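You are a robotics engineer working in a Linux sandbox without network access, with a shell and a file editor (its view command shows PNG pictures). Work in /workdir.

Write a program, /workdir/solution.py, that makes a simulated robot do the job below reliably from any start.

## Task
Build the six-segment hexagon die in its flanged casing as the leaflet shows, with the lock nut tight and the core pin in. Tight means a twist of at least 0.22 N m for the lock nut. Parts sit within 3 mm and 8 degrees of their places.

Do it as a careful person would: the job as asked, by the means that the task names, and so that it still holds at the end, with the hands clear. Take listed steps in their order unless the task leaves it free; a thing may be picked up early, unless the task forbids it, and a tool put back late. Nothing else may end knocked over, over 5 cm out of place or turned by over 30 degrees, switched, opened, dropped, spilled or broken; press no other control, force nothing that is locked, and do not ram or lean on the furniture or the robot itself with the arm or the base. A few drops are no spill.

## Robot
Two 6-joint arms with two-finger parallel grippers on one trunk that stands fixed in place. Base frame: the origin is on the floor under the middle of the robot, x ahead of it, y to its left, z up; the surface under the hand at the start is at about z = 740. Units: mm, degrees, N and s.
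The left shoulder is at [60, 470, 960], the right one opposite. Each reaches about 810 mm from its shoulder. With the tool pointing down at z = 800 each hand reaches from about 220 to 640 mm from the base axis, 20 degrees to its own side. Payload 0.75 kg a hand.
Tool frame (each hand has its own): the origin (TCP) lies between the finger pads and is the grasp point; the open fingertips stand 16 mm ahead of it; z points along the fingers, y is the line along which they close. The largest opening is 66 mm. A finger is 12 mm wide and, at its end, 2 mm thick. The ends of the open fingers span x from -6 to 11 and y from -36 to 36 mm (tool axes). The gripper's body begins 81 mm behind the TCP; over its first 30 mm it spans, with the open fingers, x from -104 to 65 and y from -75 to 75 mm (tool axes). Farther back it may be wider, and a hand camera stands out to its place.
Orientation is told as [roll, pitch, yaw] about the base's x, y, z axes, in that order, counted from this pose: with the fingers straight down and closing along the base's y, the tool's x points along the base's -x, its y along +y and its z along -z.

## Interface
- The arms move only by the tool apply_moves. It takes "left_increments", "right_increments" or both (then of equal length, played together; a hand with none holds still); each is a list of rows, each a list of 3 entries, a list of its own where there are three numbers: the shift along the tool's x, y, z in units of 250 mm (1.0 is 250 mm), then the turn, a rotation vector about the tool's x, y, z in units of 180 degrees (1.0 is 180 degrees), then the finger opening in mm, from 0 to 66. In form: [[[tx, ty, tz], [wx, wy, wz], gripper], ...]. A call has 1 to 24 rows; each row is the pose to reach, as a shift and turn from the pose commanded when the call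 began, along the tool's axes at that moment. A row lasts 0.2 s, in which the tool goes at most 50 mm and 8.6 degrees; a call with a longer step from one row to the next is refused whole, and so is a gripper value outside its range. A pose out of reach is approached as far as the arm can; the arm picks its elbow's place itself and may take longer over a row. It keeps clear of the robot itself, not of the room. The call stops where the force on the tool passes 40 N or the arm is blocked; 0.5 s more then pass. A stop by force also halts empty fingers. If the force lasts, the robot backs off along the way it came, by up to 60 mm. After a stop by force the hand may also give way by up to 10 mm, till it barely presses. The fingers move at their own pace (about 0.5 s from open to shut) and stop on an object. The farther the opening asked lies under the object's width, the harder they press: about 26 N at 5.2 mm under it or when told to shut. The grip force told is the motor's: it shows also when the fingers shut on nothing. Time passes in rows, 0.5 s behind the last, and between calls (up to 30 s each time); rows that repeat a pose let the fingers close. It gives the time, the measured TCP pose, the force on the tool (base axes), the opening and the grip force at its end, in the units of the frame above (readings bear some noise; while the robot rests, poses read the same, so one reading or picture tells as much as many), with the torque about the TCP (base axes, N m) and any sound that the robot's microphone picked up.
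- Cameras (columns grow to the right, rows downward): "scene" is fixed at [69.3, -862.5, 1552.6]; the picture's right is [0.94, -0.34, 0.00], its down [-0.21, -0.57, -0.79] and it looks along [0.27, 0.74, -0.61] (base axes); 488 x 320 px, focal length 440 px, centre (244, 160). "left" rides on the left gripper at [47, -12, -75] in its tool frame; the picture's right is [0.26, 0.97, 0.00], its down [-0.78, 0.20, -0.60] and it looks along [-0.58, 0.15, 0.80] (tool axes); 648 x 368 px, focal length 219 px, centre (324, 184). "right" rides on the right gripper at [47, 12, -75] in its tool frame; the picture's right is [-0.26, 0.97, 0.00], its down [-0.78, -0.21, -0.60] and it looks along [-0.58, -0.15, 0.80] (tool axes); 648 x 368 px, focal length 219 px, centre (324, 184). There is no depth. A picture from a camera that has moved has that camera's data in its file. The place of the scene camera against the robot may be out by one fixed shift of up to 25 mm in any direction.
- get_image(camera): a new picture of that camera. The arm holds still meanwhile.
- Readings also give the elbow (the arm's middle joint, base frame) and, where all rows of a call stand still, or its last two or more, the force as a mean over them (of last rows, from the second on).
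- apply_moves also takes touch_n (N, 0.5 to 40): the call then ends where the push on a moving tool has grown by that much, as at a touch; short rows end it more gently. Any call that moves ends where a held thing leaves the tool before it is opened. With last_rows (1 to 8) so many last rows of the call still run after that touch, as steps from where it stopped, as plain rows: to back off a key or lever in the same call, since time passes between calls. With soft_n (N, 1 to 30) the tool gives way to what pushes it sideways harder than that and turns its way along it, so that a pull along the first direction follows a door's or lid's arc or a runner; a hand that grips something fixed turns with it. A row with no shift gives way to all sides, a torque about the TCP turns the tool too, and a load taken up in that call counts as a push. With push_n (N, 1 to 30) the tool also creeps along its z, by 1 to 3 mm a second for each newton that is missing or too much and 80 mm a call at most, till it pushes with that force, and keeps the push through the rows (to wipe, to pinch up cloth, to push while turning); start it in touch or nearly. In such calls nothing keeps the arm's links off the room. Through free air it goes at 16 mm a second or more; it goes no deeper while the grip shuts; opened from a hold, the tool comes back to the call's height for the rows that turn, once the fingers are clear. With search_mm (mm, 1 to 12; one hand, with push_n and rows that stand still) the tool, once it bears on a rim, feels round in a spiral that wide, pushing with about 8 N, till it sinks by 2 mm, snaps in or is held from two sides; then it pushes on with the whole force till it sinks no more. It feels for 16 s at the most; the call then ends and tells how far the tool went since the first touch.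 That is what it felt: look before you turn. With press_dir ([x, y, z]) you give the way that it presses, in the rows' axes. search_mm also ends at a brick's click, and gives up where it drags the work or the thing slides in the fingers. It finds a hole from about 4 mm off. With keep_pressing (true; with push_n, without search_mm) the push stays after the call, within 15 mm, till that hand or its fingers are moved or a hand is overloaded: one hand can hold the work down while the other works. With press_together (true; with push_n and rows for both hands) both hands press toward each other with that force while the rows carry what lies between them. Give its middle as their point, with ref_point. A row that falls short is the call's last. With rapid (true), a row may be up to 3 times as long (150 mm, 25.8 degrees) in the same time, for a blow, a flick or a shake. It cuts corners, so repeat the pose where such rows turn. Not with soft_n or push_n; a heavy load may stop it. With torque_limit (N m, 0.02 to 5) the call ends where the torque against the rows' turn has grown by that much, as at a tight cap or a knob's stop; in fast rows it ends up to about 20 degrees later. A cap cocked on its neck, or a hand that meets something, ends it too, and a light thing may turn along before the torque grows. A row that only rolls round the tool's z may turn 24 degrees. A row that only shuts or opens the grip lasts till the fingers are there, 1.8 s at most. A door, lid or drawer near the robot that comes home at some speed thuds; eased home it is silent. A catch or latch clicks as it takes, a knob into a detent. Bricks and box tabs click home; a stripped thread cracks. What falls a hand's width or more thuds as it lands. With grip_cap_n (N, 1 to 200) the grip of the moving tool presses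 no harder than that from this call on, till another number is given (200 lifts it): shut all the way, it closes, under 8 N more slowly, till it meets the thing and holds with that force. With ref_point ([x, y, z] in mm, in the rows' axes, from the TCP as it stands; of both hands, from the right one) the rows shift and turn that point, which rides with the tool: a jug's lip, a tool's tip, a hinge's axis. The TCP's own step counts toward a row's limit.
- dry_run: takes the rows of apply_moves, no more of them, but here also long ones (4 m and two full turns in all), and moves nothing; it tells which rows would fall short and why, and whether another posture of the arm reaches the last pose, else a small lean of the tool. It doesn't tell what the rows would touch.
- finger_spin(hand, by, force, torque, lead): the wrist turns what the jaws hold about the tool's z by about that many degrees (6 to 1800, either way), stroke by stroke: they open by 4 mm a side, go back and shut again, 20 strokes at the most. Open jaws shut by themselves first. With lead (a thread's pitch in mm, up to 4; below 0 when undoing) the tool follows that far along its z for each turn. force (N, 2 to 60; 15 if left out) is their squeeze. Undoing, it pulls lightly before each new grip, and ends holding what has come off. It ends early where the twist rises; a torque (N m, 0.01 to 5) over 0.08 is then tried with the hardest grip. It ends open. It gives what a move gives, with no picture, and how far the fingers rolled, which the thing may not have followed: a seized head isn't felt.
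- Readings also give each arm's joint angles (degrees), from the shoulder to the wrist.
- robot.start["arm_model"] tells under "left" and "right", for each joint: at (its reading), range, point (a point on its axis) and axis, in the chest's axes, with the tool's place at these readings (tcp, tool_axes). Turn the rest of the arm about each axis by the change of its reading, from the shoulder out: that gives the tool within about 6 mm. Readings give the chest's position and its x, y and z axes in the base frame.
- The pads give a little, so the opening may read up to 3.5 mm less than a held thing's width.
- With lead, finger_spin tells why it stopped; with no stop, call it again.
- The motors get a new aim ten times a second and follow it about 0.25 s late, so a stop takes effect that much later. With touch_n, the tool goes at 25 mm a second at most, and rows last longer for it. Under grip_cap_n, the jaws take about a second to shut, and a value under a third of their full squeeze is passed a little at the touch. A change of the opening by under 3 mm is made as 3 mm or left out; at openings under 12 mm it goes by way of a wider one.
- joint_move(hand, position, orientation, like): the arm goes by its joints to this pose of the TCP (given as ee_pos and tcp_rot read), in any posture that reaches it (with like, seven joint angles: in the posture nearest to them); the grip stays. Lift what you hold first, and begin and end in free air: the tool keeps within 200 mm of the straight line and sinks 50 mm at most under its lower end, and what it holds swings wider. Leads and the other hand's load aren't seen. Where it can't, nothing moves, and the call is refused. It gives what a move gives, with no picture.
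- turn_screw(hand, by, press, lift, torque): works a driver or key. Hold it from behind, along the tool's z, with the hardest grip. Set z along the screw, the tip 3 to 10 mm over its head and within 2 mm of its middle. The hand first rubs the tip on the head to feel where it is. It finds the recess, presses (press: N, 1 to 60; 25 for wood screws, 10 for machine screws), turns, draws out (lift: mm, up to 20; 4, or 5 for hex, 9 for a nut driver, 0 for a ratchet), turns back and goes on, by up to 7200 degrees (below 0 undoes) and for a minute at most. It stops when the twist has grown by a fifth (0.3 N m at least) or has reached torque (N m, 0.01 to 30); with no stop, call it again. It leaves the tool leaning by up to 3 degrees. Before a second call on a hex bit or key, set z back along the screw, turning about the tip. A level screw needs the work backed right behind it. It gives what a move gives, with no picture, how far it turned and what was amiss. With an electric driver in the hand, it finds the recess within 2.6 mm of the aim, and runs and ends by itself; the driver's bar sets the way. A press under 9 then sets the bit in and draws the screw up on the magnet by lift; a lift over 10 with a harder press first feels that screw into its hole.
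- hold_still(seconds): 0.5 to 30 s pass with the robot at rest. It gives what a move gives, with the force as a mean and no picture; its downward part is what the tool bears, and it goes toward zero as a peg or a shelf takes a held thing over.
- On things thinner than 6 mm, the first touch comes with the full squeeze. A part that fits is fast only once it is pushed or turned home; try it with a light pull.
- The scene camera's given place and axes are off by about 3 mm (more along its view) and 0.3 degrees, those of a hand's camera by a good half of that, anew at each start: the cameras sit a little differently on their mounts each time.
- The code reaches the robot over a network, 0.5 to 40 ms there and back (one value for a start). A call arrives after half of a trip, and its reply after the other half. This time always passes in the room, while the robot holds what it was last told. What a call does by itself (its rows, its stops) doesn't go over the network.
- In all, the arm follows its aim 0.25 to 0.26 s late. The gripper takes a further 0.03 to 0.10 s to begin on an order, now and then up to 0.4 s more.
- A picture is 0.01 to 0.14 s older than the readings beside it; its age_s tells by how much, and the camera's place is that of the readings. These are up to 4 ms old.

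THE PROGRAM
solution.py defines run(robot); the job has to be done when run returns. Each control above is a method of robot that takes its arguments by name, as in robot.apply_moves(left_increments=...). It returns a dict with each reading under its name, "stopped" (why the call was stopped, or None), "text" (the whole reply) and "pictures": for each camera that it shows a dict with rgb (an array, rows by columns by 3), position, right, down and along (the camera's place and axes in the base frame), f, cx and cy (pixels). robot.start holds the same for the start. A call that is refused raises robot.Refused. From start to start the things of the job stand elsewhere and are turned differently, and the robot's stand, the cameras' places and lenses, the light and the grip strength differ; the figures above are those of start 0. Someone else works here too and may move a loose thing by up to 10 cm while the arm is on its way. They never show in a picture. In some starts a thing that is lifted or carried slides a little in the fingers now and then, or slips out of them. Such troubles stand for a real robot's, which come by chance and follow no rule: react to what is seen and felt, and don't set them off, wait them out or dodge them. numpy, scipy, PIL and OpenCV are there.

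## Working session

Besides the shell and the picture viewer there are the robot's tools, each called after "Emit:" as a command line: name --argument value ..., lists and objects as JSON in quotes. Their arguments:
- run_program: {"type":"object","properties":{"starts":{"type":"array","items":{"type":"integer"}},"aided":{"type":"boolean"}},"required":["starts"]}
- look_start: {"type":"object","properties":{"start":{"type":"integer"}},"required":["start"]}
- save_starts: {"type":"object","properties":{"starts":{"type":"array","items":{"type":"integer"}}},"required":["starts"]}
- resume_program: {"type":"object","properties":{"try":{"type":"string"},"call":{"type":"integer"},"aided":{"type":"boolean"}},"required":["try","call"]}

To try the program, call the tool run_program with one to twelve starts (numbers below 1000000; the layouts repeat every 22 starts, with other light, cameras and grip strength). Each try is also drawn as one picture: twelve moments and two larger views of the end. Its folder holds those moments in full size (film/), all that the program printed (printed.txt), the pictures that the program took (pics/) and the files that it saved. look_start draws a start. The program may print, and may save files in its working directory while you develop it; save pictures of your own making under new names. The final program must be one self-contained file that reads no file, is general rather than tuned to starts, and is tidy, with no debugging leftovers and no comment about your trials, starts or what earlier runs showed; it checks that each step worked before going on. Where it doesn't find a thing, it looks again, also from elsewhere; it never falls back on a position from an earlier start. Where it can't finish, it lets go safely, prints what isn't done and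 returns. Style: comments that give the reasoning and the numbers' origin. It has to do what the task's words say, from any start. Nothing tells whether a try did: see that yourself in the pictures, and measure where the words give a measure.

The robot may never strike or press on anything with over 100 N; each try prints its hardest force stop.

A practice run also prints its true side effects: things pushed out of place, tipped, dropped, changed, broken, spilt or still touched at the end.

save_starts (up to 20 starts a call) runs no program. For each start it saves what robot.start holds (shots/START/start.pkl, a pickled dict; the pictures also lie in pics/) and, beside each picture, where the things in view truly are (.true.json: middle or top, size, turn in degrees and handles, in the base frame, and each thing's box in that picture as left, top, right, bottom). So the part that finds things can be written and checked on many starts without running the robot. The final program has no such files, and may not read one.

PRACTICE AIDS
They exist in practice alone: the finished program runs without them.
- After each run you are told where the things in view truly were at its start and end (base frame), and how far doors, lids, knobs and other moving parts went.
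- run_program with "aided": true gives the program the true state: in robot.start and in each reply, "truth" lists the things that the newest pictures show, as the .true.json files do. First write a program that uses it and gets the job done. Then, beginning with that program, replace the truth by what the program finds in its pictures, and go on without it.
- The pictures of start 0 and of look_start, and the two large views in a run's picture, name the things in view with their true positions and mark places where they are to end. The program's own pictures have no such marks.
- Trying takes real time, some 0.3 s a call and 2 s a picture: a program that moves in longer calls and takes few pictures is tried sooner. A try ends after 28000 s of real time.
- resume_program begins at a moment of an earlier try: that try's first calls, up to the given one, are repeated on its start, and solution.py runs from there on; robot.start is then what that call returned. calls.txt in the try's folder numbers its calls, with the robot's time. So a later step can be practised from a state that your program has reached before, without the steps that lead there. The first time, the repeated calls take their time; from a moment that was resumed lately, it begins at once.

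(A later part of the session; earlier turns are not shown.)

```bash
cd /workdir && cat dev/hooks.py dev/build.sh dev/lg.sh dev/ov.py dev/lib.py dev/layouts.py dev/dims.py; ls runs shots start0 | head -80
```

```text
# ======================= dev hooks
import pickle, os, time, traceback, functools
np.set_printoptions(precision=1, suppress=True, linewidth=200, floatmode='fixed')
class Dev: calls = 0; n = 0; depth = 0; out = None; job = None; t0 = time.time()
def log(*a):
    print('%4d %4.0fs' % (Dev.calls, Dev.clock), ' ' * Dev.depth, *a, file=Dev.out, flush=True)
Dev.clock = 0
class Spy:
    def __init__(s, r): s.r = r; s.start = r.start; s.Refused = r.Refused
    def __getattr__(s, k):
        f = getattr(s.r, k)
        def g(**kw):
            Dev.calls += 1
            rep = f(**kw)
            Dev.clock = rep.get('clock', Dev.clock); Dev.truth = rep.get('truth')
            if rep.get('stopped') or k in ('finger_spin',) or any(w in rep['text'] for w in ('thud', 'click', 'crack', 'short by', 'sound')): log('!!', k, rep['text'][:330].replace('\n', ' | '))
            return rep
        return g
def brief(x):
    if isinstance(x, Arm): return x.name
    if isinstance(x, Thing): return '%s@%s' % (x.kind, x.middle())
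    if isinstance(x, Grip): return 'grip(lean %d w %.0f)' % (x.lean, x.width)
    if isinstance(x, np.ndarray) and x.shape == (4, 4): return '%s y%.0f' % (x[:3, 3], heading(x[:3, 0]))
    if isinstance(x, (tuple, list)): return '(' + ','.join(brief(y) for y in x[:3]) + ')'
    if isinstance(x, View): return 'v%d' % x.no
    if callable(x): return ''
    if isinstance(x, float): return '%.2f' % x
    return str(x)
def traced(cls, name, after=None):
    f = getattr(cls, name)
    @functools.wraps(f)
    def g(self, *a, **k):
        log('>', name, *[brief(x) for x in a]); Dev.depth += 1
        try: r = f(self, *a, **k)
        except Trouble as e: log('TROUBLE', e); raise
        finally: Dev.depth -= 1
        if r is not None or after: log('<', name, brief(r), after(self, *a) if after else '')
        return r
    setattr(cls, name, g)
_look = Bench.look
def look(self, arm):
    v = _look(self, arm); Dev.n += 1; v.no = Dev.n; return v
Bench.look = look
_adjust = Scene.adjust
def adjust(self, views, things, *a):
    before = [(t.local.copy()) for t in things]; tool = [v.tool.copy() for v in views]
    _adjust(self, views, things, *a)
    if len(views) > 3 and len(things) < 3: return
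    msg = ' '.join('%s %.2f d%.1f' % (t.kind[:3] + ('*' if isinstance(t.parent, Arm) else ''), self.support(views, t), norm(apply(t.local, t.shape.hull) - apply(b, t.shape.hull), axis=1).max()) for t, b in zip(things, before) if self.support(views, t) > 0 or t.parent)
    log('adj v%d' % views[-1].no, 'tool', pose_step(inverse(tool[-1]) @ views[-1].tool), msg)
    if len(views) <= 3:
        for v in views:
            if v.arm.held: log('   held', pose_step(pose(-PAD) @ v.arm.held.local @ pose(R=np.diag([1, -1, -1]))), 'open %.1f' % v.opening)
            if getattr(Dev, 'truth', None) and (v.arm.held or any(isinstance(t.parent, Thing) for t in things)):
                tr = Dev.truth['things'] if isinstance(Dev.truth, dict) else Dev.truth
                c = [t for t in tr if t['name'] == 'flanged casing']
                if c:
                    off = self.of_kind('casing')[0].middle() - c[0]['centre']; msg = ''
                    for t in things:
                        if t.parent is not None and t.kind != 'casing':
                            k = [u for u in tr if u['name'].endswith(t.kind)]
                            if k: u = min(k, key=lambda u: norm(u['centre'] + off - t.middle(v))); msg += ' %s z%d t%d%s' % (t.kind[:3], u['centre'][2], u['tilt'], (t.middle(v) - off - u['centre']))
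                    log('   truth', msg)
            pickle.dump(dict(rgb=v.rgb, f=v.f, c=v.centre, T=v.T, tool=v.tool, opening=v.opening, mount=v.arm.mount, things=[(t.kind, t.pose(v), type(t.parent).__name__) for t in self.things]), open('v%03d.pkl' % v.no, 'wb'))
Scene.adjust = adjust
_move = Arm.move
def move(self, T, speed=200., free=True):
    d = norm(self.miss(T)[:3]); _move(self, T, speed, free)
    if speed < 100: log('mv %.0f%s miss' % (d, '' if free else ' c'), self.miss(T), 'F', np.array(self.reply[self.name + '_wrist_force']))
Arm.move = move
_fingers = Arm.fingers
def fingers(self, o):
    _fingers(self, o); log('fingers %.0f -> %.1f' % (o, self.opening), self.reply[self.name + '_grasp_force'])
Arm.fingers = fingers
for n in 'survey inspect seek confirm'.split(): traced(Bench, n)
for n in 'pick set_down'.split(): traced(Hands, n)
for n in 'place_casing hand_on build insert let_go'.split(): traced(Job, n)
traced(Job, 'sink', lambda s, arm, T, *a: arm.miss(T))
def checkpoint(job):
    for a in job.arms: a.robot = None; a.reply = {k: v for k, v in a.reply.items() if k != 'pictures'}
    r = job.robot; job.robot = None; sh = [t.shape for t in job.scene.things]
    state = dict(arms=[{k: v for k, v in a.__dict__.items() if k != 'held'} for a in job.arms], cov=job.scene.cov, busy=[a.name for a in job.busy], n=Dev.n, calls=Dev.calls,
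                 things=[(t.kind, t.local, t.index, t.parent is not None) for t in job.scene.things], rest={k: v for k, v in job.__dict__.items() if k not in ('arms', 'scene', 'busy', 'robot')})
    pickle.dump(state, open('cp%d.pkl' % Dev.calls, 'wb')); log('CHECKPOINT', Dev.calls, 'slack', *['%.2f' % x for a in job.arms for x in a.slack])
    job.robot = r
    for a in job.arms: a.robot = r
def restore(robot, path):
    st = pickle.load(open(path, 'rb')); job = Job.__new__(Job); job.__dict__.update(st['rest']); job.robot = robot; job.arms = []
    for d in st['arms']:
        a = Arm.__new__(Arm); a.__dict__.update(d); a.robot = robot; a.held = None; job.arms.append(a)
    job.scene = Scene(job.arms); job.scene.cov = st['cov']; job.busy = {a for a in job.arms if a.name in st['busy']}
    for k, l, i, p in st['things']:
        t = Thing(k, l, p); t.index = i; job.scene.things.append(t)
    for t in job.scene.things: t.parent = job.casing if t.parent else None
    Dev.n = st['n']; Dev.calls = st['calls']
    return job
_build = Job.build
def build(self, kind):
    checkpoint(self); return _build(self, kind)
Job.build = build
_pc = Job.place_casing
def pc(self):
    if not any(a.held for a in self.arms): checkpoint(self)
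    log('things', *[brief(t) for t in self.scene.things]); return _pc(self)
Job.place_casing = pc
def run(robot):
    Dev.out = open('log.txt', 'w'); robot = Spy(robot)
    try:
        if RESUME: job = restore(robot, RESUME); job.get_bearings = lambda: None
        else: job = Job(robot)
        Dev.job = job
        (EXTRA or Job.run)(job)
    except Exception as e:
        log(traceback.format_exc()); print('EXC', repr(e))
    print('calls', Dev.calls, 'real %.0f' % (time.time() - Dev.t0))
RESUME = None; EXTRA = None
#!/bin/bash
# build.sh [checkpoint] [extra file]
cd /workdir; cat src/*.py dev/hooks.py > solution.py
[ -n "$1" ] && [ "$1" != - ] && echo "RESUME='/workdir/$1'" >> solution.py
[ -n "$2" ] && cat $2 >> solution.py
python3 -m py_compile solution.py
#!/bin/bash
# lg.sh RUN [from call] [to call] [grep -v pattern]: compact log
f=$(ls -d /workdir/runs/$1*|head -1)/log.txt
awk -v a=${2:-0} -v b=${3:-99999} '($1+0>=a && $1+0<=b) || $1!~/^[0-9]+$/' $f | grep -v -E -e "${4:-confirm|fingers|mv [0-9]* miss|CHECKP}" -e '^ *[~^]+ *$' | sed -e 's/  */ /g' -e 's/\[ /[/g' -e 's/^ \([0-9]*\) [0-9]*s/\1/' | cut -c1-${W:-160}
# ov.py RUN zoom half v1 v2 ... : overlays of fitted edges, centred on the things near the tool
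exec(open('/workdir/dev/lib.py').read())
run=glob.glob('/workdir/runs/%s*'%sys.argv[1])[0]; z=float(sys.argv[2]); ims=[]
box=[int(x) for x in sys.argv[3].split(',')]; plain=False
for n in sys.argv[4:]:
    plain=n.endswith('p'); n=int(n.rstrip('p'))
    d=pickle.load(open('%s/v%03d.pkl'%(run,n),'rb')); im=d['rgb'][box[1]:box[3],box[0]:box[2],::-1]
    im=(255*(im/255.)**.7).astype(np.uint8); im=cv2.resize(im,None,fx=z,fy=z,interpolation=cv2.INTER_CUBIC)
    for k,T,par in d['things']*(not plain):
        C=inverse(d['T'])@T; p,_=SHAPES[k].edges(inverse(C)[:3,3]); p=apply(C,p)
        for k2,T2,_ in d['things']:
            if T2 is not T and norm(T2[:3,3]-T[:3,3])<100 and len(p): B=inverse(T2)@d['T']; p=p[~SHAPES[k2].hides(apply(B,p),B[:3,3])]
        p=p[p[:,2]>20]; px=((p[:,:2]/p[:,2:]*d['f']+d['c'])-box[:2]+.5)*z-.5
        for u in px:
            if abs(u).max()<5000: cv2.circle(im,(int(round(u[0])),int(round(u[1]))),1 if z>3 else 0,{'Arm':(0,0,255),'Thing':(255,0,255)}.get(par,(255,80,0)),-1)
    cv2.putText(im,str(n),(3,14),0,.5,(0,255,255),1); ims.append(im)
cv2.imwrite('/workdir/v/a.png',montage(ims,max(1,min(len(ims),1500//ims[0].shape[1]))))
import sys,pickle,json,glob,time; sys.path.insert(0,'/workdir/dev')
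for _f in sorted(glob.glob('/workdir/src/*.py')): exec(compile(open(_f).read(),_f,'exec'))
from mont import montage
np.set_printoptions(precision=2,suppress=True,linewidth=220,floatmode='fixed',sign=' ')
NAMES={'flanged casing':'casing','hex ejector':'ejector','carbide segment':'segment','clamp ring':'ring','lock nut':'nut','core pin':'pin','pin block':'block'}
def truth(s):
    out={}
    for f in glob.glob(f'/workdir/shots/{s%22}/pics/*.true.json'):
        for t in json.load(open(f))['things']: out[(t['name'],*t['centre'])]=t
    return [(NAMES.get(t['name'],t['name']),np.array(t['centre']),t['yaw'],t['tilt']) for t in out.values()]
def survey(s):
    st,LOG=pickle.load(open(glob.glob(f'/workdir/runs/*_start{s}/survey.pkl')[0],'rb'))
    class R: start=st
    arms={n:Arm(R,n) for n in ('left','right')}; views=[]
    for n,tag,pic,q,o in LOG:
        arms[n].q=q; arms[n].opening=o; views.append(View(arms[n],pic))
    return R,list(arms.values()),views
def ortho(v,im=None,box=(150,800,-550,600),sc=1.5,z=740):
    X,Y=np.meshgrid(np.arange(box[1],box[0],-sc),np.arange(box[3],box[2],-sc),indexing='ij'); P=np.stack([X,Y,X*0+z],-1)
    return (v.rgb[:,:,::-1] if im is None else im)[v.spot(P)],v.sees(P)
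import pickle, json, numpy as np
for s in range(22):
    st=pickle.load(open(f'shots/{s}/start.pkl','rb'))
    t=json.load(open(f'shots/{s}/pics/000_scene.true.json'))['things']
    print(s,'cam',st['pictures']['scene']['position'],st['pictures']['scene']['f'],st['pictures']['left']['f'],st['pictures']['left']['rgb'].shape,'L',st['left_ee_pos'],'R',st['right_ee_pos'], st['chest position'])
    print('   ','; '.join(f"{x['name'].split()[-1]} {int(x['centre'][0])},{int(x['centre'][1])},{int(x['foot_top_z'][0])} y{int(x['yaw'])}"+(f" T{x['tilt']}" if x['tilt'] else '') for x in t))
# parametric fit of part dimensions to saved views
exec(open('/workdir/dev/lib.py').read())
def inset(o,d):
    e=np.roll(o,-1,0)-o; n=np.c_[e[:,1],-e[:,0]]/norm(e,axis=1)[:,None]; m=np.roll(n,1,0)
    return o-d*(n+m)/(1+(n*m).sum(1))[:,None]
def wedge2(t,wi,wo): return np.array([[-t/2,-wi/2],[t/2,-wo/2],[t/2,wo/2],[-t/2,wi/2]])
def flange(d,w):
    e=polygon(72,d/2,2.5); e=e[np.abs(polygon(72,46,2.5)[:,1])<27]; f=np.r_[e,oblong(2*np.sqrt(d*d/4-w*w/4),w)]; return f[np.argsort(np.arctan2(f[:,1],f[:,0]))]
M={
'segment':(dict(t=(12,.3),wi=(7.4,.5),wo=(21.2,.5),H=(28,.02),c1=(.9,.001),h1=(.9,.001),c0=(.9,.001),h0=(.9,.001)),
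  lambda p:Shape([[(0,inset(wedge2(p.t,p.wi,p.wo),p.c0)),(p.h0,wedge2(p.t,p.wi,p.wo)),(p.H-p.h1,wedge2(p.t,p.wi,p.wo)),(p.H,inset(wedge2(p.t,p.wi,p.wo),p.c1))]])),
'seg2':(dict(t=(12,.3),wi=(7.4,.5),wo=(21.2,.5),lo=(.9,.5),H=(27.1,.5)),lambda p:Shape([[(p.lo,wedge2(p.t,p.wi,p.wo)),(p.H,wedge2(p.t,p.wi,p.wo))]])),
'ej2':(dict(a=(13,.3),lo=(.7,.5),H=(37.3,.5),b=(7,1)),lambda p:Shape([[(p.lo,hexagon(p.a)),(p.H,hexagon(p.a))]],[[(10,circle(p.b)),(p.H,circle(p.b))]])),
'cas2':(dict(D=(92,.05),W=(58,.3),lo=(.5,.5),hf=(22,1),B=(50,1),Bt=(48.4,1),H=(34,.05),pf=(22,1),P=(38.8,.5),hb=(7,1),A=(14.4,.4)),lambda p:Shape([[(p.lo,flange(p.D,p.W)),(p.hf,flange(p.D,p.W))],[(p.hf,circle(p.B)),(p.H-1,circle(p.B)),(p.H,circle(p.Bt))]],[[(p.pf,hexagon(p.P)),(p.H,hexagon(p.P))],[(p.hb,hexagon(p.A)),(p.pf,hexagon(p.A))]])),
'ejector':(dict(a=(13,.3),H=(38,.02),c1=(.7,.001),h1=(.7,.001),c0=(.7,.001),h0=(.7,.001),b=(6.3,.001),b1=(7.7,.001),hb=(.8,.001)),
  lambda p:Shape([[(0,hexagon(p.a-2*p.c0)),(p.h0,hexagon(p.a)),(p.H-p.h1,hexagon(p.a)),(p.H,hexagon(p.a-2*p.c1))]],[[(10,circle(p.b)),(p.H-p.hb,circle(p.b)),(p.H,circle(p.b1))]])),
'casing':(dict(D=(92,.05),W=(58,.05),hf=(22,1),cf=(.7,.5),B=(50,1),Bt=(48.4,1),H=(34,.05),pf=(22,1),P=(38.4,.5),Pt=(39.2,.7),ph=(2.5,1),hb=(7,1),A=(13.8,.4),At=(15,.7),ah=(2,1)),
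  lambda p:Shape([[(0,flange(p.D,p.W)),(p.hf-p.cf,flange(p.D,p.W)),(p.hf,flange(p.D-2*p.cf,p.W-2*p.cf))],[(p.hf,circle(p.B)),(p.H-1,circle(p.B)),(p.H,circle(p.Bt))]],
     [[(p.pf,hexagon(p.P)),(p.H-p.ph,hexagon(p.P)),(p.H,hexagon(p.Pt))],[(p.hb,hexagon(p.A)),(p.pf-p.ah,hexagon(p.A)),(p.pf,hexagon(p.At))]])),
'ring':(dict(D=(49,.3),H=(16,.05),c=(.6,.5),P=(38.6,.5),Pt=(40,.7),ph=(2.5,1),Pb=(40,.7),bh=(2.5,1)),
  lambda p:Shape([[(0,circle(p.D)),(p.H-p.c,circle(p.D)),(p.H,circle(p.D-2*p.c))]],[[(0,hexagon(p.Pb)),(p.bh,hexagon(p.P)),(p.H-p.ph,hexagon(p.P)),(p.H,hexagon(p.Pt))]])),
'nut':(dict(D=(58,.3),H=(30,.05),c=(1,.7),h=(1,.7),d=(25,1),t=(4,2)),
  lambda p:Shape([[(0,circle(p.D)),(p.H-p.h,circle(p.D)),(p.H,circle(p.D-2*p.c))]],[[(0,circle(51)),(p.H-p.t,circle(51))],[(p.H-p.t,circle(p.d)),(p.H,circle(p.d))]])),
'pin':(dict(D=(12,.3),H=(66,.05),hh=(13,2),d=(6,1),c=(.7,.5),tip=(4,1),th=(2,1)),
  lambda p:Shape([[(0,circle(p.tip)),(p.th,circle(p.d)),(p.H-p.hh,circle(p.d))],[(p.H-p.hh,circle(p.D)),(p.H-p.c,circle(p.D)),(p.H,circle(p.D-2*p.c))]])),
}
import types
kind=sys.argv[1]; pri,make=M[kind]; names=list(pri); x0=np.array([v[0] for v in pri.values()],float)+.0123; sg=np.array([v[1] for v in pri.values()]); x=x0.copy()
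mk=lambda x: make(types.SimpleNamespace(**dict(zip(names,x))))
kind={'seg2':'segment','ej2':'ejector','cas2':'casing'}.get(kind,kind); obs=[]
for r in sys.argv[2:]:
  for f in sorted(glob.glob('/workdir/runs/%s*/v*.pkl'%r)):
    d=pickle.load(open(f,'rb')); v=View.__new__(View); v.f=d['f']; v.centre=d['c']; v.T=d['T']; v.opening=d['opening']; v.arm=types.SimpleNamespace(mount=d['mount']); v.take(d['rgb']); v.cover()
    for k,T,par in d['things']:
        m=apply(inverse(v.T)@T,SHAPES[k].middle)
        if k==kind and par!='Thing' and norm(m)<200 and m[2]>30 and not v.covered[v.at(v.pixels(m+0))]*(par!='Arm'):
            others=[(SHAPES[k2],T2) for k2,T2,_ in d['things'] if T2 is not T and norm(T2[:3,3]-T[:3,3])<90]
            obs.append([v,T.copy(),np.zeros(6),np.array([3,3,.7,.15,.15,5]) if par!='Arm' else np.array([1,1,2,2,2,2.]),others])
obs=obs[::max(1,len(obs)//70)]; print(len(obs),'observations')
for it,width in enumerate((1.5,1.2,1,.8,.7,.6,.6,.5,.5,.5,.5,.5)):
    sh=mk(x); dP=[]
    for d in np.eye(len(x)):
        P=mk(x+d*1e-5).points; dP.append((P-sh.points)/1e-5 if len(P)==len(sh.points) else 0*sh.points)
    dP=np.array(dP); H=np.diag(sg**-2.); g=-(x-x0)/sg**2; S=[]; sup=[]
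    for v,T,tot,ps,others in obs:
        C=inverse(v.T)@T; eye=inverse(C)[:3,3]; rays=eye-sh.points
        i=np.flatnonzero((rays*sh.faces).sum(1)*(rays*sh.next_faces).sum(1)<=0); i=i[~sh.hides(sh.points[i],eye)]
        for s2,T2 in others: B=inverse(T2)@T; i=i[~s2.hides(apply(B,sh.points[i]),apply(B,eye))]
        px,nr,ln=v.project_edges(apply(C,sh.points[i]),sh.tangents[i]@C[:3,:3].T); ok=v.covered[v.at(px)]==0; i=i[ok]; px=px[ok]; nr=nr[ok]; ln=ln[ok]
        if len(i)<10: S.append(None); continue
        pts=sh.points[i]; out=(nr*(px-v.centre)).sum(1)/v.f; push=np.c_[nr,-out]*v.f/apply(C,pts)[:,2:]@C[:3,:3]
        J=np.c_[push,np.cross(pts,push)*RAD]; K=(dP[:,i]*push).sum(2).T
        off,st=v.crossings(px,nr,np.ceil(2.5*width+1)); pull=st*np.exp(-.5*(off/width)**2); w=np.minimum(ln/3,1)/.36*pull.sum(1)/(pull.sum(1)+.25); goal=(pull*off).sum(1)/(pull.sum(1)+1e-9)
        A=(J.T*w)@J+np.diag(ps**-2.); B=(J.T*w)@K; a=(J.T*w)@goal-tot/ps**2; Ai=np.linalg.inv(A)
        H+=(K.T*w)@K-B.T@Ai@B; g+=(K.T*w)@goal-B.T@Ai@a; S.append((Ai,B,a)); sup.append(ln@(st*(abs(off)<1.1)).max(1)/ln.sum())
    dx=np.linalg.solve(H,g); x=x+dx
    x=np.maximum(x,.05)
    for o,s in zip(obs,S):
        if s: st=s[0]@(s[2]-s[1]@dx); o[1]=o[1]@step_pose(st); o[2]+=st
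    if it==11: print(' '.join('%s=%.2f'%a for a in zip(names,x)),'sup %.2f'%np.mean(sup),'dz %.2f'%np.mean([o[2][2] for o in obs if o[3][2]<1]),'sd %.2f'%np.std([o[2][2] for o in obs if o[3][2]<1]),'held dz',np.array([o[2][2] for o in obs if o[3][2]>1]))

runs:
002_start1
004_start0
005_start0
006_start14
006_start36
007_start0
007_start1
007_start10
007_start2
007_start3
007_start4
007_start5
007_start6
007_start7
007_start8
007_start9
008_start1
008_start6
009_start1
010_start1
011_start0
012_start0
012_start2
012_start4
013_start6

shots:
0
1
10
11
12
13
14
15
16
17
18
19
2
20
21
3
4
5
6
7
8
9

start0:
pics
```

```bash
cd /workdir && python3 dev/layouts.py | cut -c1-420; ls runs/011_start0 runs/012_start0 runs/012_start2 runs/012_start4 | grep -v '^v[0-9]' | tr '\n' ' '
```

```text
0 cam [  69.3 -862.5 1552.6] 439.6 219.3 (368, 648, 3) L [325.6, 136.2, 1005.9] R [331.9, -120.6, 1026.0] [0.3, -0.1, 959.9]
    casing 333,-122,740 y169; ejector 540,58,740 y121; segment 384,-45,740 y35; segment 460,226,740 y-21; segment 518,276,740 y130; segment 551,22,740 y65; segment 336,-6,740 y-152; segment 453,38,740 y98; ring 400,194,740 y-173; pin 556,-133,746 y-100; nut 428,-212,740 y102; block 559,-112,740 y-100; punch 510,421,748 y-90; disc 390,475,740 y-75; nut 285,500,740 y-90; stand 510,465,740 y-90
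1 cam [ 248.7  468.3 1550.7] 439.6 219.3 (368, 648, 3) L [281.7, 70.0, 1078.1] R [338.9, -244.7, 1076.5] [0.1, -0.1, 960.0]
    casing 300,-90,740 y-22; ejector 465,-338,740 y-146; segment 386,-155,740 y-82; segment 270,152,740 y65; segment 381,140,740 y-172; segment 473,167,740 y-91; segment 616,-126,740 y-23; segment 395,93,740 y77; ring 259,-248,740 y107; pin 490,-199,746 y-93; nut 416,7,740 y113; block 491,-178,740 y-93
2 cam [ 304.6   20.6 1707.1] 268.6 219.3 (368, 648, 3) L [394.2, 231.2, 1029.8] R [326.5, -134.7, 1043.8] [-0.1, 0.1, 960.1]
    casing 509,43,740 y-76; ejector 467,-167,740 y-66; segment 353,124,740 y9; segment 454,192,740 y100; segment 429,82,740 y-157; segment 530,163,740 y133; segment 434,-11,740 y137; ring 603,-162,740 y72; pin 611,-87,746 y-91; nut 470,-108,740 y-1; punch 560,471,748 y-90; block 611,-66,740 y-91; punch 560,515,747 y-90; disc 440,525,740 y-75; nut 335,550,740 y-90; stand 560,515,740 y-90
3 cam [ 139.3  218.2 1702.2] 413.0 219.3 (368, 648, 3) L [434.6, 383.6, 1000.0] R [343.0, -78.3, 982.4] [0.0, -0.1, 959.9]
    casing 466,270,740 y159; ejector 464,-76,740 y-7; segment 402,65,740 y76; segment 447,90,740 y114; segment 442,46,740 y-82; segment 496,434,740 y15; segment 444,130,740 y-168; segment 616,167,740 y72; ring 373,-44,740 y-4; pin 575,-97,746 y-75; nut 525,125,740 y79; punch 560,521,748 y-90; disc 440,575,740 y-75; block 569,-76,740 y-75; stand 560,565,740 y-90; punch 560,609,748 y-90
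4 cam [ 308.7 -453.3 1455.8] 409.6 219.3 (368, 648, 3) L [353.2, 301.0, 1011.9] R [282.2, -60.5, 1082.5] [-0.0, 0.1, 959.9]
    casing 412,99,740 y22; ejector 348,7,740 y42; segment 467,-3,740 y7; segment 475,-81,740 y-70; segment 493,271,740 y162; segment 501,-35,740 y-105; segment 555,141,740 y90; segment 528,28,740 y-94; ring 423,274,740 y-134; pin 631,-103,746 y-105; nut 314,-89,740 y128; punch 560,471,748 y-90; disc 440,525,740 y-75; nut 335,550,740 y-90; punch 560,515,747 y-90; stand 560,515,740 y-90
5 cam [ 190.4  721.7 1390.5] 439.6 219.3 (368, 648, 3) L [428.6, 265.5, 1005.0] R [276.8, -82.8, 1068.3] [-0.0, 0.1, 960.2]
    casing 496,108,740 y79; ejector 624,-37,740 y75; segment 598,193,740 y-144; segment 285,338,740 y173; segment 438,259,740 y-152; segment 362,78,740 y-140; segment 406,47,740 y173; segment 427,149,740 y81; ring 548,-6,740 y-27; pin 631,-116,746 y-84; nut 369,-141,740 y0; punch 560,471,748 y-90; punch 560,515,747 y-90; disc 440,525,740 y-75; stand 560,515,740 y-90; punch 560,559,748 y-90
6 cam [ 155.   700.2 1773.4] 439.6 219.3 (368, 648, 3) L [282.0, 61.9, 1051.2] R [260.0, -127.6, 1085.1] [0.1, 0.0, 960.1]
    casing 518,20,740 y-167; ejector 365,-138,737 y-37 T90; segment 326,-163,740 y144; segment 596,5,740 y25; segment 440,28,740 y-91; segment 377,42,740 y-31; segment 324,-17,740 y127; segment 271,-88,740 y-128; ring 382,-91,740 y-67; pin 537,-162,746 y-53; nut 395,-209,740 y95; block 525,-145,740 y-53
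7 cam [ 127.3  476.7 1406.2] 439.6 219.3 (368, 648, 3) L [284.0, 56.2, 1051.2] R [447.6, -251.3, 975.8] [0.0, 0.0, 960.2]
    casing 455,-133,740 y-119; ejector 486,4,740 y109; segment 555,-4,740 y-150; segment 647,92,740 y164; segment 293,6,740 y-162; segment 350,144,740 y61; segment 604,-122,740 y-11; segment 550,36,740 y-136; ring 393,1,740 y-148; pin 566,-267,746 y-81; nut 357,-234,740 y-99; block 563,-246,740 y-81
8 cam [ 220.2  628.4 1446.5] 439.6 219.3 (368, 648, 3) L [345.7, 236.0, 1083.5] R [331.3, -120.4, 986.6] [-0.0, 0.0, 960.1]
    casing 513,59,740 y161; ejector 332,-240,740 y27; segment 306,189,740 y-144; segment 388,233,740 y166; segment 338,29,740 y-75; segment 431,-33,740 y-102; segment 421,26,740 y-14; segment 396,146,740 y38; ring 566,193,740 y107; pin 565,-152,746 y-114; nut 368,-129,740 y-177; block 574,-133,740 y-114; disc 390,475,740 y-75; nut 285,500,740 y-90; stand 510,465,740 y-90
9 cam [  61.   352.8 1989.9] 439.6 219.3 (368, 648, 3) L [314.3, 162.5, 1054.8] R [406.1, -182.3, 954.9] [-0.0, -0.0, 960.0]
    casing 323,59,740 y94; ejector 641,28,740 y-46; segment 558,292,740 y176; segment 523,-160,740 y18; segment 430,-151,740 y139; segment 402,196,740 y-176; segment 415,-38,740 y36; segment 489,124,740 y-101; ring 364,-260,740 y79; pin 601,-202,746 y-106; nut 526,-29,740 y43; block 607,-182,740 y-106; leaflet 775,-38,740 y-89; nut 335,450,740 y-90; punch 560,371,748 y-90; disc 440,425,740 y-75
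10 cam [-349.6  458.4 1795.4] 439.6 219.3 (368, 648, 3) L [372.3, 322.4, 1044.5] R [383.0, -635.1, 1034.8] [0.0, 0.1, 960.1]
    casing 447,75,740 y-90; ejector 587,0,740 y132; segment 613,305,740 y47; segment 296,285,740 y-110; segment 453,304,740 y-131; segment 552,-8,740 y159; segment 605,128,740 y-114; segment 551,170,740 y10; ring 346,106,740 y77; pin 646,-62,746 y-94; nut 443,-45,740 y-111; punch 560,471,748 y-90; disc 440,525,740 y-75; nut 335,550,740 y-90; punch 560,515,747 y-90; stand 560,515,740 y-90
11 cam [ 166.6  662.1 1401. ] 439.6 219.3 (368, 648, 3) L [341.1, 90.6, 1013.9] R [324.2, -138.9, 997.8] [-0.0, 0.1, 960.1]
    casing 394,50,740 y128; ejector 297,41,740 y-173; segment 582,-94,740 y146; segment 352,252,740 y-17; segment 527,181,740 y-130; segment 386,-80,740 y-137; segment 306,-3,740 y80; segment 338,-52,740 y-52; ring 274,-151,740 y30; pin 519,-128,746 y-70; nut 420,-171,740 y90; block 512,-109,740 y-70; punch 510,371,748 y-90; leaflet 728,51,740 y-94; disc 390,425,740 y-75; punch 510,415,747 y-90
12 cam [ 133.8 -618.8 1438.3] 348.3 219.3 (368, 648, 3) L [276.7, 85.7, 1060.1] R [266.5, -111.0, 1073.8] [-0.0, 0.1, 959.9]
    casing 476,84,740 y105; ejector 306,-341,740 y-75; segment 608,-94,740 y86; segment 505,-30,740 y-38; segment 296,92,740 y-151; segment 443,-147,740 y29; segment 580,-39,740 y-128; segment 397,-9,740 y-178; ring 422,-248,740 y23; pin 573,-320,746 y-79; nut 363,-108,740 y-126; nut 335,350,740 y-90; disc 440,325,740 y-75; punch 560,271,748 y-90
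13 cam [   30.8 -1031.4  1475.4] 439.6 219.3 (368, 648, 3) L [344.0, 80.9, 1025.6] R [346.7, -286.2, 1045.8] [0.1, -0.1, 960.3]
    casing 376,-107,740 y31; ejector 343,50,740 y-62; segment 467,-48,740 y-179; segment 317,-197,740 y94; segment 339,133,740 y113; segment 422,79,740 y97; segment 565,-210,740 y-16; segment 266,49,740 y83; ring 419,-296,740 y64; pin 497,-279,746 y-95; nut 570,-82,740 y84; block 499,-258,740 y-95; punch 510,321,748 y-90; disc 390,375,740 y-75; punch 510,365,747 y-90; nut 285,400,740 y-90
14 cam [ 163.6  720.8 1404.5] 439.6 219.3 (368, 648, 3) L [354.7, 220.9, 994.1] R [346.0, -64.1, 1005.7] [-0.1, 0.2, 960.0]
    casing 392,-17,740 y-106; ejector 579,118,740 y-124; segment 423,141,740 y-93; segment 382,305,740 y-94; segment 366,173,740 y-121; segment 512,80,740 y-78; segment 281,131,740 y161; segment 569,65,740 y53; ring 285,55,740 y61; pin 593,-55,746 y-94; nut 418,-137,740 y112; punch 510,421,748 y-90; disc 390,475,740 y-75; punch 510,465,747 y-90; block 594,-34,740 y-94; stand 510,465,740 y-90
15 cam [-110.6 -428.9 1317.7] 439.6 219.3 (368, 648, 3) L [365.1, 252.7, 1036.4] R [338.4, -99.2, 992.1] [0.0, 0.1, 960.2]
    casing 521,161,740 y-122; ejector 396,-159,740 y54; segment 454,67,740 y73; segment 424,115,740 y-82; segment 374,-20,740 y-29; segment 406,456,740 y21; segment 287,189,740 y-142; segment 338,116,740 y-155; ring 262,-52,740 y-33; pin 525,-38,746 y-112; nut 354,-88,740 y-62; block 533,-19,740 y-112; punch 510,521,748 y-90; punch 510,565,747 y-90; disc 390,575,740 y-75; stand 510,565,740 y-90
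16 cam [ 383.1 -924.4 1636.3] 439.6 219.3 (368, 648, 3) L [392.1, 286.6, 1044.9] R [284.6, -43.1, 1055.6] [-0.1, 0.1, 959.9]
    casing 429,288,740 y163; ejector 587,121,740 y-18; segment 381,-66,740 y173; segment 475,87,740 y135; segment 560,216,740 y35; segment 386,177,740 y69; segment 637,215,740 y111; segment 472,127,740 y39; ring 361,-176,740 y-162; pin 472,-86,746 y-109; nut 577,25,740 y-75; block 479,-66,740 y-109; punch 610,421,748 y-90; nut 385,500,740 y-90; disc 490,475,740 y-75; punch 610,465,747 y-90
17 cam [ 211.2  755.7 1371.7] 439.6 219.3 (368, 648, 3) L [443.2, 303.8, 1005.4] R [349.8, -27.5, 992.6] [0.2, 0.2, 960.0]
    casing 571,202,740 y-163; ejector 617,-125,740 y-71; segment 420,258,740 y49; segment 355,-75,740 y-32; segment 460,96,740 y170; segment 525,-112,740 y-82; segment 355,24,740 y-159; segment 446,325,740 y-153; ring 366,90,740 y-28; pin 450,-104,746 y-54; nut 528,51,740 y-114; block 438,-87,740 y-54; punch 560,471,748 y-90; disc 440,525,740 y-75; stand 560,515,740 y-90; nut 335,550,740 y-90
18 cam [ -89.6  450.5 1500.3] 439.6 219.3 (368, 648, 3) L [389.9, 297.0, 1051.9] R [346.2, -62.9, 984.8] [0.1, -0.2, 959.9]
    casing 382,262,740 y47; ejector 557,120,740 y-24; segment 444,181,740 y-68; segment 278,-25,740 y65; segment 333,-35,740 y124; segment 361,100,740 y107; segment 326,178,740 y-174; segment 377,57,740 y-98; ring 562,48,740 y-80; pin 400,-155,746 y-78; nut 436,-6,740 y176; block 395,-134,740 y-78; punch 510,421,748 y-90; punch 510,465,747 y-90; disc 390,475,740 y-75; stand 510,465,740 y-90
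19 cam [ 189.3 -605.4 1462.7] 422.7 219.3 (368, 648, 3) L [270.3, 103.9, 1068.9] R [326.7, -133.8, 1013.2] [-0.1, 0.1, 959.9]
    casing 414,-105,740 y-73; ejector 520,-121,740 y88; segment 307,158,740 y118; segment 560,69,740 y105; segment 489,86,740 y-91; segment 528,-65,740 y-32; segment 491,-7,740 y-161; segment 627,-189,740 y10; ring 523,215,740 y147; pin 522,-236,746 y-97; nut 401,-215,740 y113; block 525,-215,740 y-97
20 cam [ 216.8 -728.5 1819.3] 439.6 219.3 (368, 648, 3) L [335.0, 112.1, 1026.8] R [370.5, -192.0, 1022.7] [-0.1, 0.1, 960.1]
    casing 308,-172,740 y-98; ejector 399,-67,740 y-76; segment 443,-111,740 y-149; segment 513,-102,740 y136; segment 426,264,740 y18; segment 493,-188,740 y134; segment 472,93,740 y-81; segment 385,-22,740 y-147; ring 400,60,740 y129; pin 581,-256,746 y-97; nut 538,8,740 y-110; block 584,-235,740 y-97; punch 560,371,748 y-90; disc 440,425,740 y-75; nut 335,450,740 y-90
21 cam [ 116.   689.  1317.4] 439.6 219.3 (368, 648, 3) L [329.5, 128.7, 1037.5] R [366.2, -200.1, 990.6] [-0.1, -0.1, 960.0]
    casing 316,-193,740 y-117; ejector 282,-105,740 y0; segment 531,87,740 y55; segment 480,293,740 y-67; segment 393,111,740 y-35; segment 410,159,740 y59; segment 453,244,740 y-85; segment 413,272,740 y29; ring 353,9,740 y83; pin 562,-160,746 y-66; nut 427,-154,740 y59; block 553,-141,740 y-66; punch 510,421,748 y-90
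runs/011_start0: calls.txt cp142.pkl cp184.pkl cp212.pkl cp240.pkl cp264.pkl cp290.pkl cp68.pkl cp90.pkl film film.png log.txt pics printed.txt solution.py  runs/012_start0: calls.txt cp134.pkl cp158.pkl cp187.pkl cp234.pkl cp63.pkl cp84.pkl film film.png log.txt pics printed.txt solution.py  runs/012_start2: calls.txt cp61.pkl film film.png log.txt pics printed.txt solution.py  runs/012_start4: calls.txt cp116.pkl cp167.pkl cp214.pkl cp62.pkl cp90.pkl film film.png log.txt pics printed.txt solution.py 
```

View /workdir/start0/pics/000_left.png

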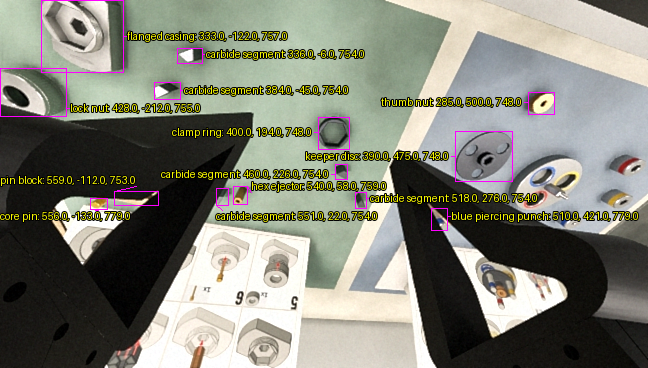

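```bash
cd /workdir && for r in 011_start0 012_start0 012_start4; do echo == $r; grep -n -B6 -A3 '!!' runs/$r/log.txt | sed -e 's/  */ /g' | cut -c1-260 | tail -42; done
```

```text
== 011_start0
== 012_start0
256- 242 413s mv 2 miss [ 0.1 -0.1 -0.5 -0.1 0.2 0.0] F [ 0.8 0.1 -0.9]
257- 243 414s mv 14 c miss [ 0.3 0.2 -0.3 -0.1 0.1 0.1] F [ 1.6 -0.2 -0.1]
258- 244 416s fingers 0 -> 10.9 26.4
259- 245 418s mv 25 miss [ 1.0 -0.7 1.1 -0.1 -0.1 -0.0] F [-0.5 -0.3 -1.2]
260- 245 418s < pick True 
261- 245 418s > insert left [-12.9 0.0 22.0] y180 50 34.00 50.80
262: 246 419s !! apply_moves clock: 418.7 | left_ee_pos: [456.7, 215.4, 841.3] | left_tcp_rot: [3.7, 0.4, -109.0] | left_wrist_force: [-0.2, 0.2, -2.3] | left_torque: [0.0, -0.01, 0.0] | left_opening: 0.0 | left_grasp_force: 20.5 | left_joint angles: [33.3, 29
263- 247 419s TROUBLE the left arm's move ended early (stopped in row 4 (left hand): the held thing left the tool; the commanded pose is now the measured one)
264- 247 419s TROUBLE the left arm's move ended early (stopped in row 4 (left hand): the held thing left the tool; the commanded pose is now the measured one)
265- 247 419s Traceback (most recent call last):
== 012_start4
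284- 246 402s mv 3 miss [-0.8 0.5 -2.6 0.4 0.4 0.0] F [ 2.1 -1.1 0.0]
285- 247 404s mv 3 miss [-1.4 0.2 -5.0 -0.1 0.1 -0.1] F [-3.2 3.3 0.6]
286- 248 405s fingers 0 -> 10.8 25.2
287- 249 407s mv 20 miss [ 1.7 -1.0 2.0 -0.2 -0.4 0.1] F [-2.5 2.1 -0.8]
288- 249 407s < pick True 
289- 249 407s > insert left [ 6.4 11.2 22.0] y60 50 34.00 50.80
290: 251 411s !! apply_moves clock: 410.8 | left_ee_pos: [433.5, 123.4, 847.5] | left_tcp_rot: [1.3, -0.7, -7.9] | left_wrist_force: [-0.4, 0.9, -0.6] | left_torque: [-0.04, 0.0, 0.0] | left_opening: 0.0 | left_grasp_force: 18.5 | left_joint angles: [43.4, 38.
291- 252 412s TROUBLE the left arm's move ended early (stopped in row 5 (left hand): the held thing left the tool; the commanded pose is now the measured one)
292- 252 412s TROUBLE the left arm's move ended early (stopped in row 5 (left hand): the held thing left the tool; the commanded pose is now the measured one)
293- 252 412s Traceback (most recent call last):
```

```bash
cd /workdir && tail -30 runs/011_start0/log.txt | cut -c1-200; head -5 runs/011_start0/calls.txt | cut -c1-300
```

```text
    try: r = f(self, *a, **k)
             ~^^^^^^^^^^^^^^^
  File "solution.py", line 1488, in build
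    arm, seat = self.fetch(kind)
                ~~~~~~~~~~^^^^^^
  File "solution.py", line 1422, in fetch
    self.hand_on(things[0])
    ~~~~~~~~~~~~^^^^^^^^^^^
  File "solution.py", line 1544, in g
    try: r = f(self, *a, **k)
             ~^^^^^^^^^^^^^^^
  File "solution.py", line 1405, in hand_on
    self.carry(thing, places.get)
    ~~~~~~~~~~^^^^^^^^^^^^^^^^^^^
  File "solution.py", line 1372, in carry
    if not (self.pick(arm, thing, grip) and self.set_down(arm, place)):
                                            ~~~~~~~~~~~~~^^^^^^^^^^^^
  File "solution.py", line 1544, in g
    try: r = f(self, *a, **k)
             ~^^^^^^^^^^^^^^^
  File "solution.py", line 1299, in set_down
    arm.move(tool(-depth), 20, free=False)
    ~~~~~~~~^^^^^^^^^^^^^^^^^^^^^^^^^^^^^^
  File "solution.py", line 1568, in move
    d = norm(self.miss(T)[:3]); _move(self, T, speed, free)
                                ~~~~~^^^^^^^^^^^^^^^^^^^^^^
  File "solution.py", line 254, in move
    raise Trouble("out of the %s arm's reach" % self.name)
<run_path>.Trouble: out of the left arm's reach

1 0.8 s joint_move
2 3.9 s apply_moves
3 4.6 s joint_move
4 7.7 s apply_moves
5 10.2 s apply_moves
```

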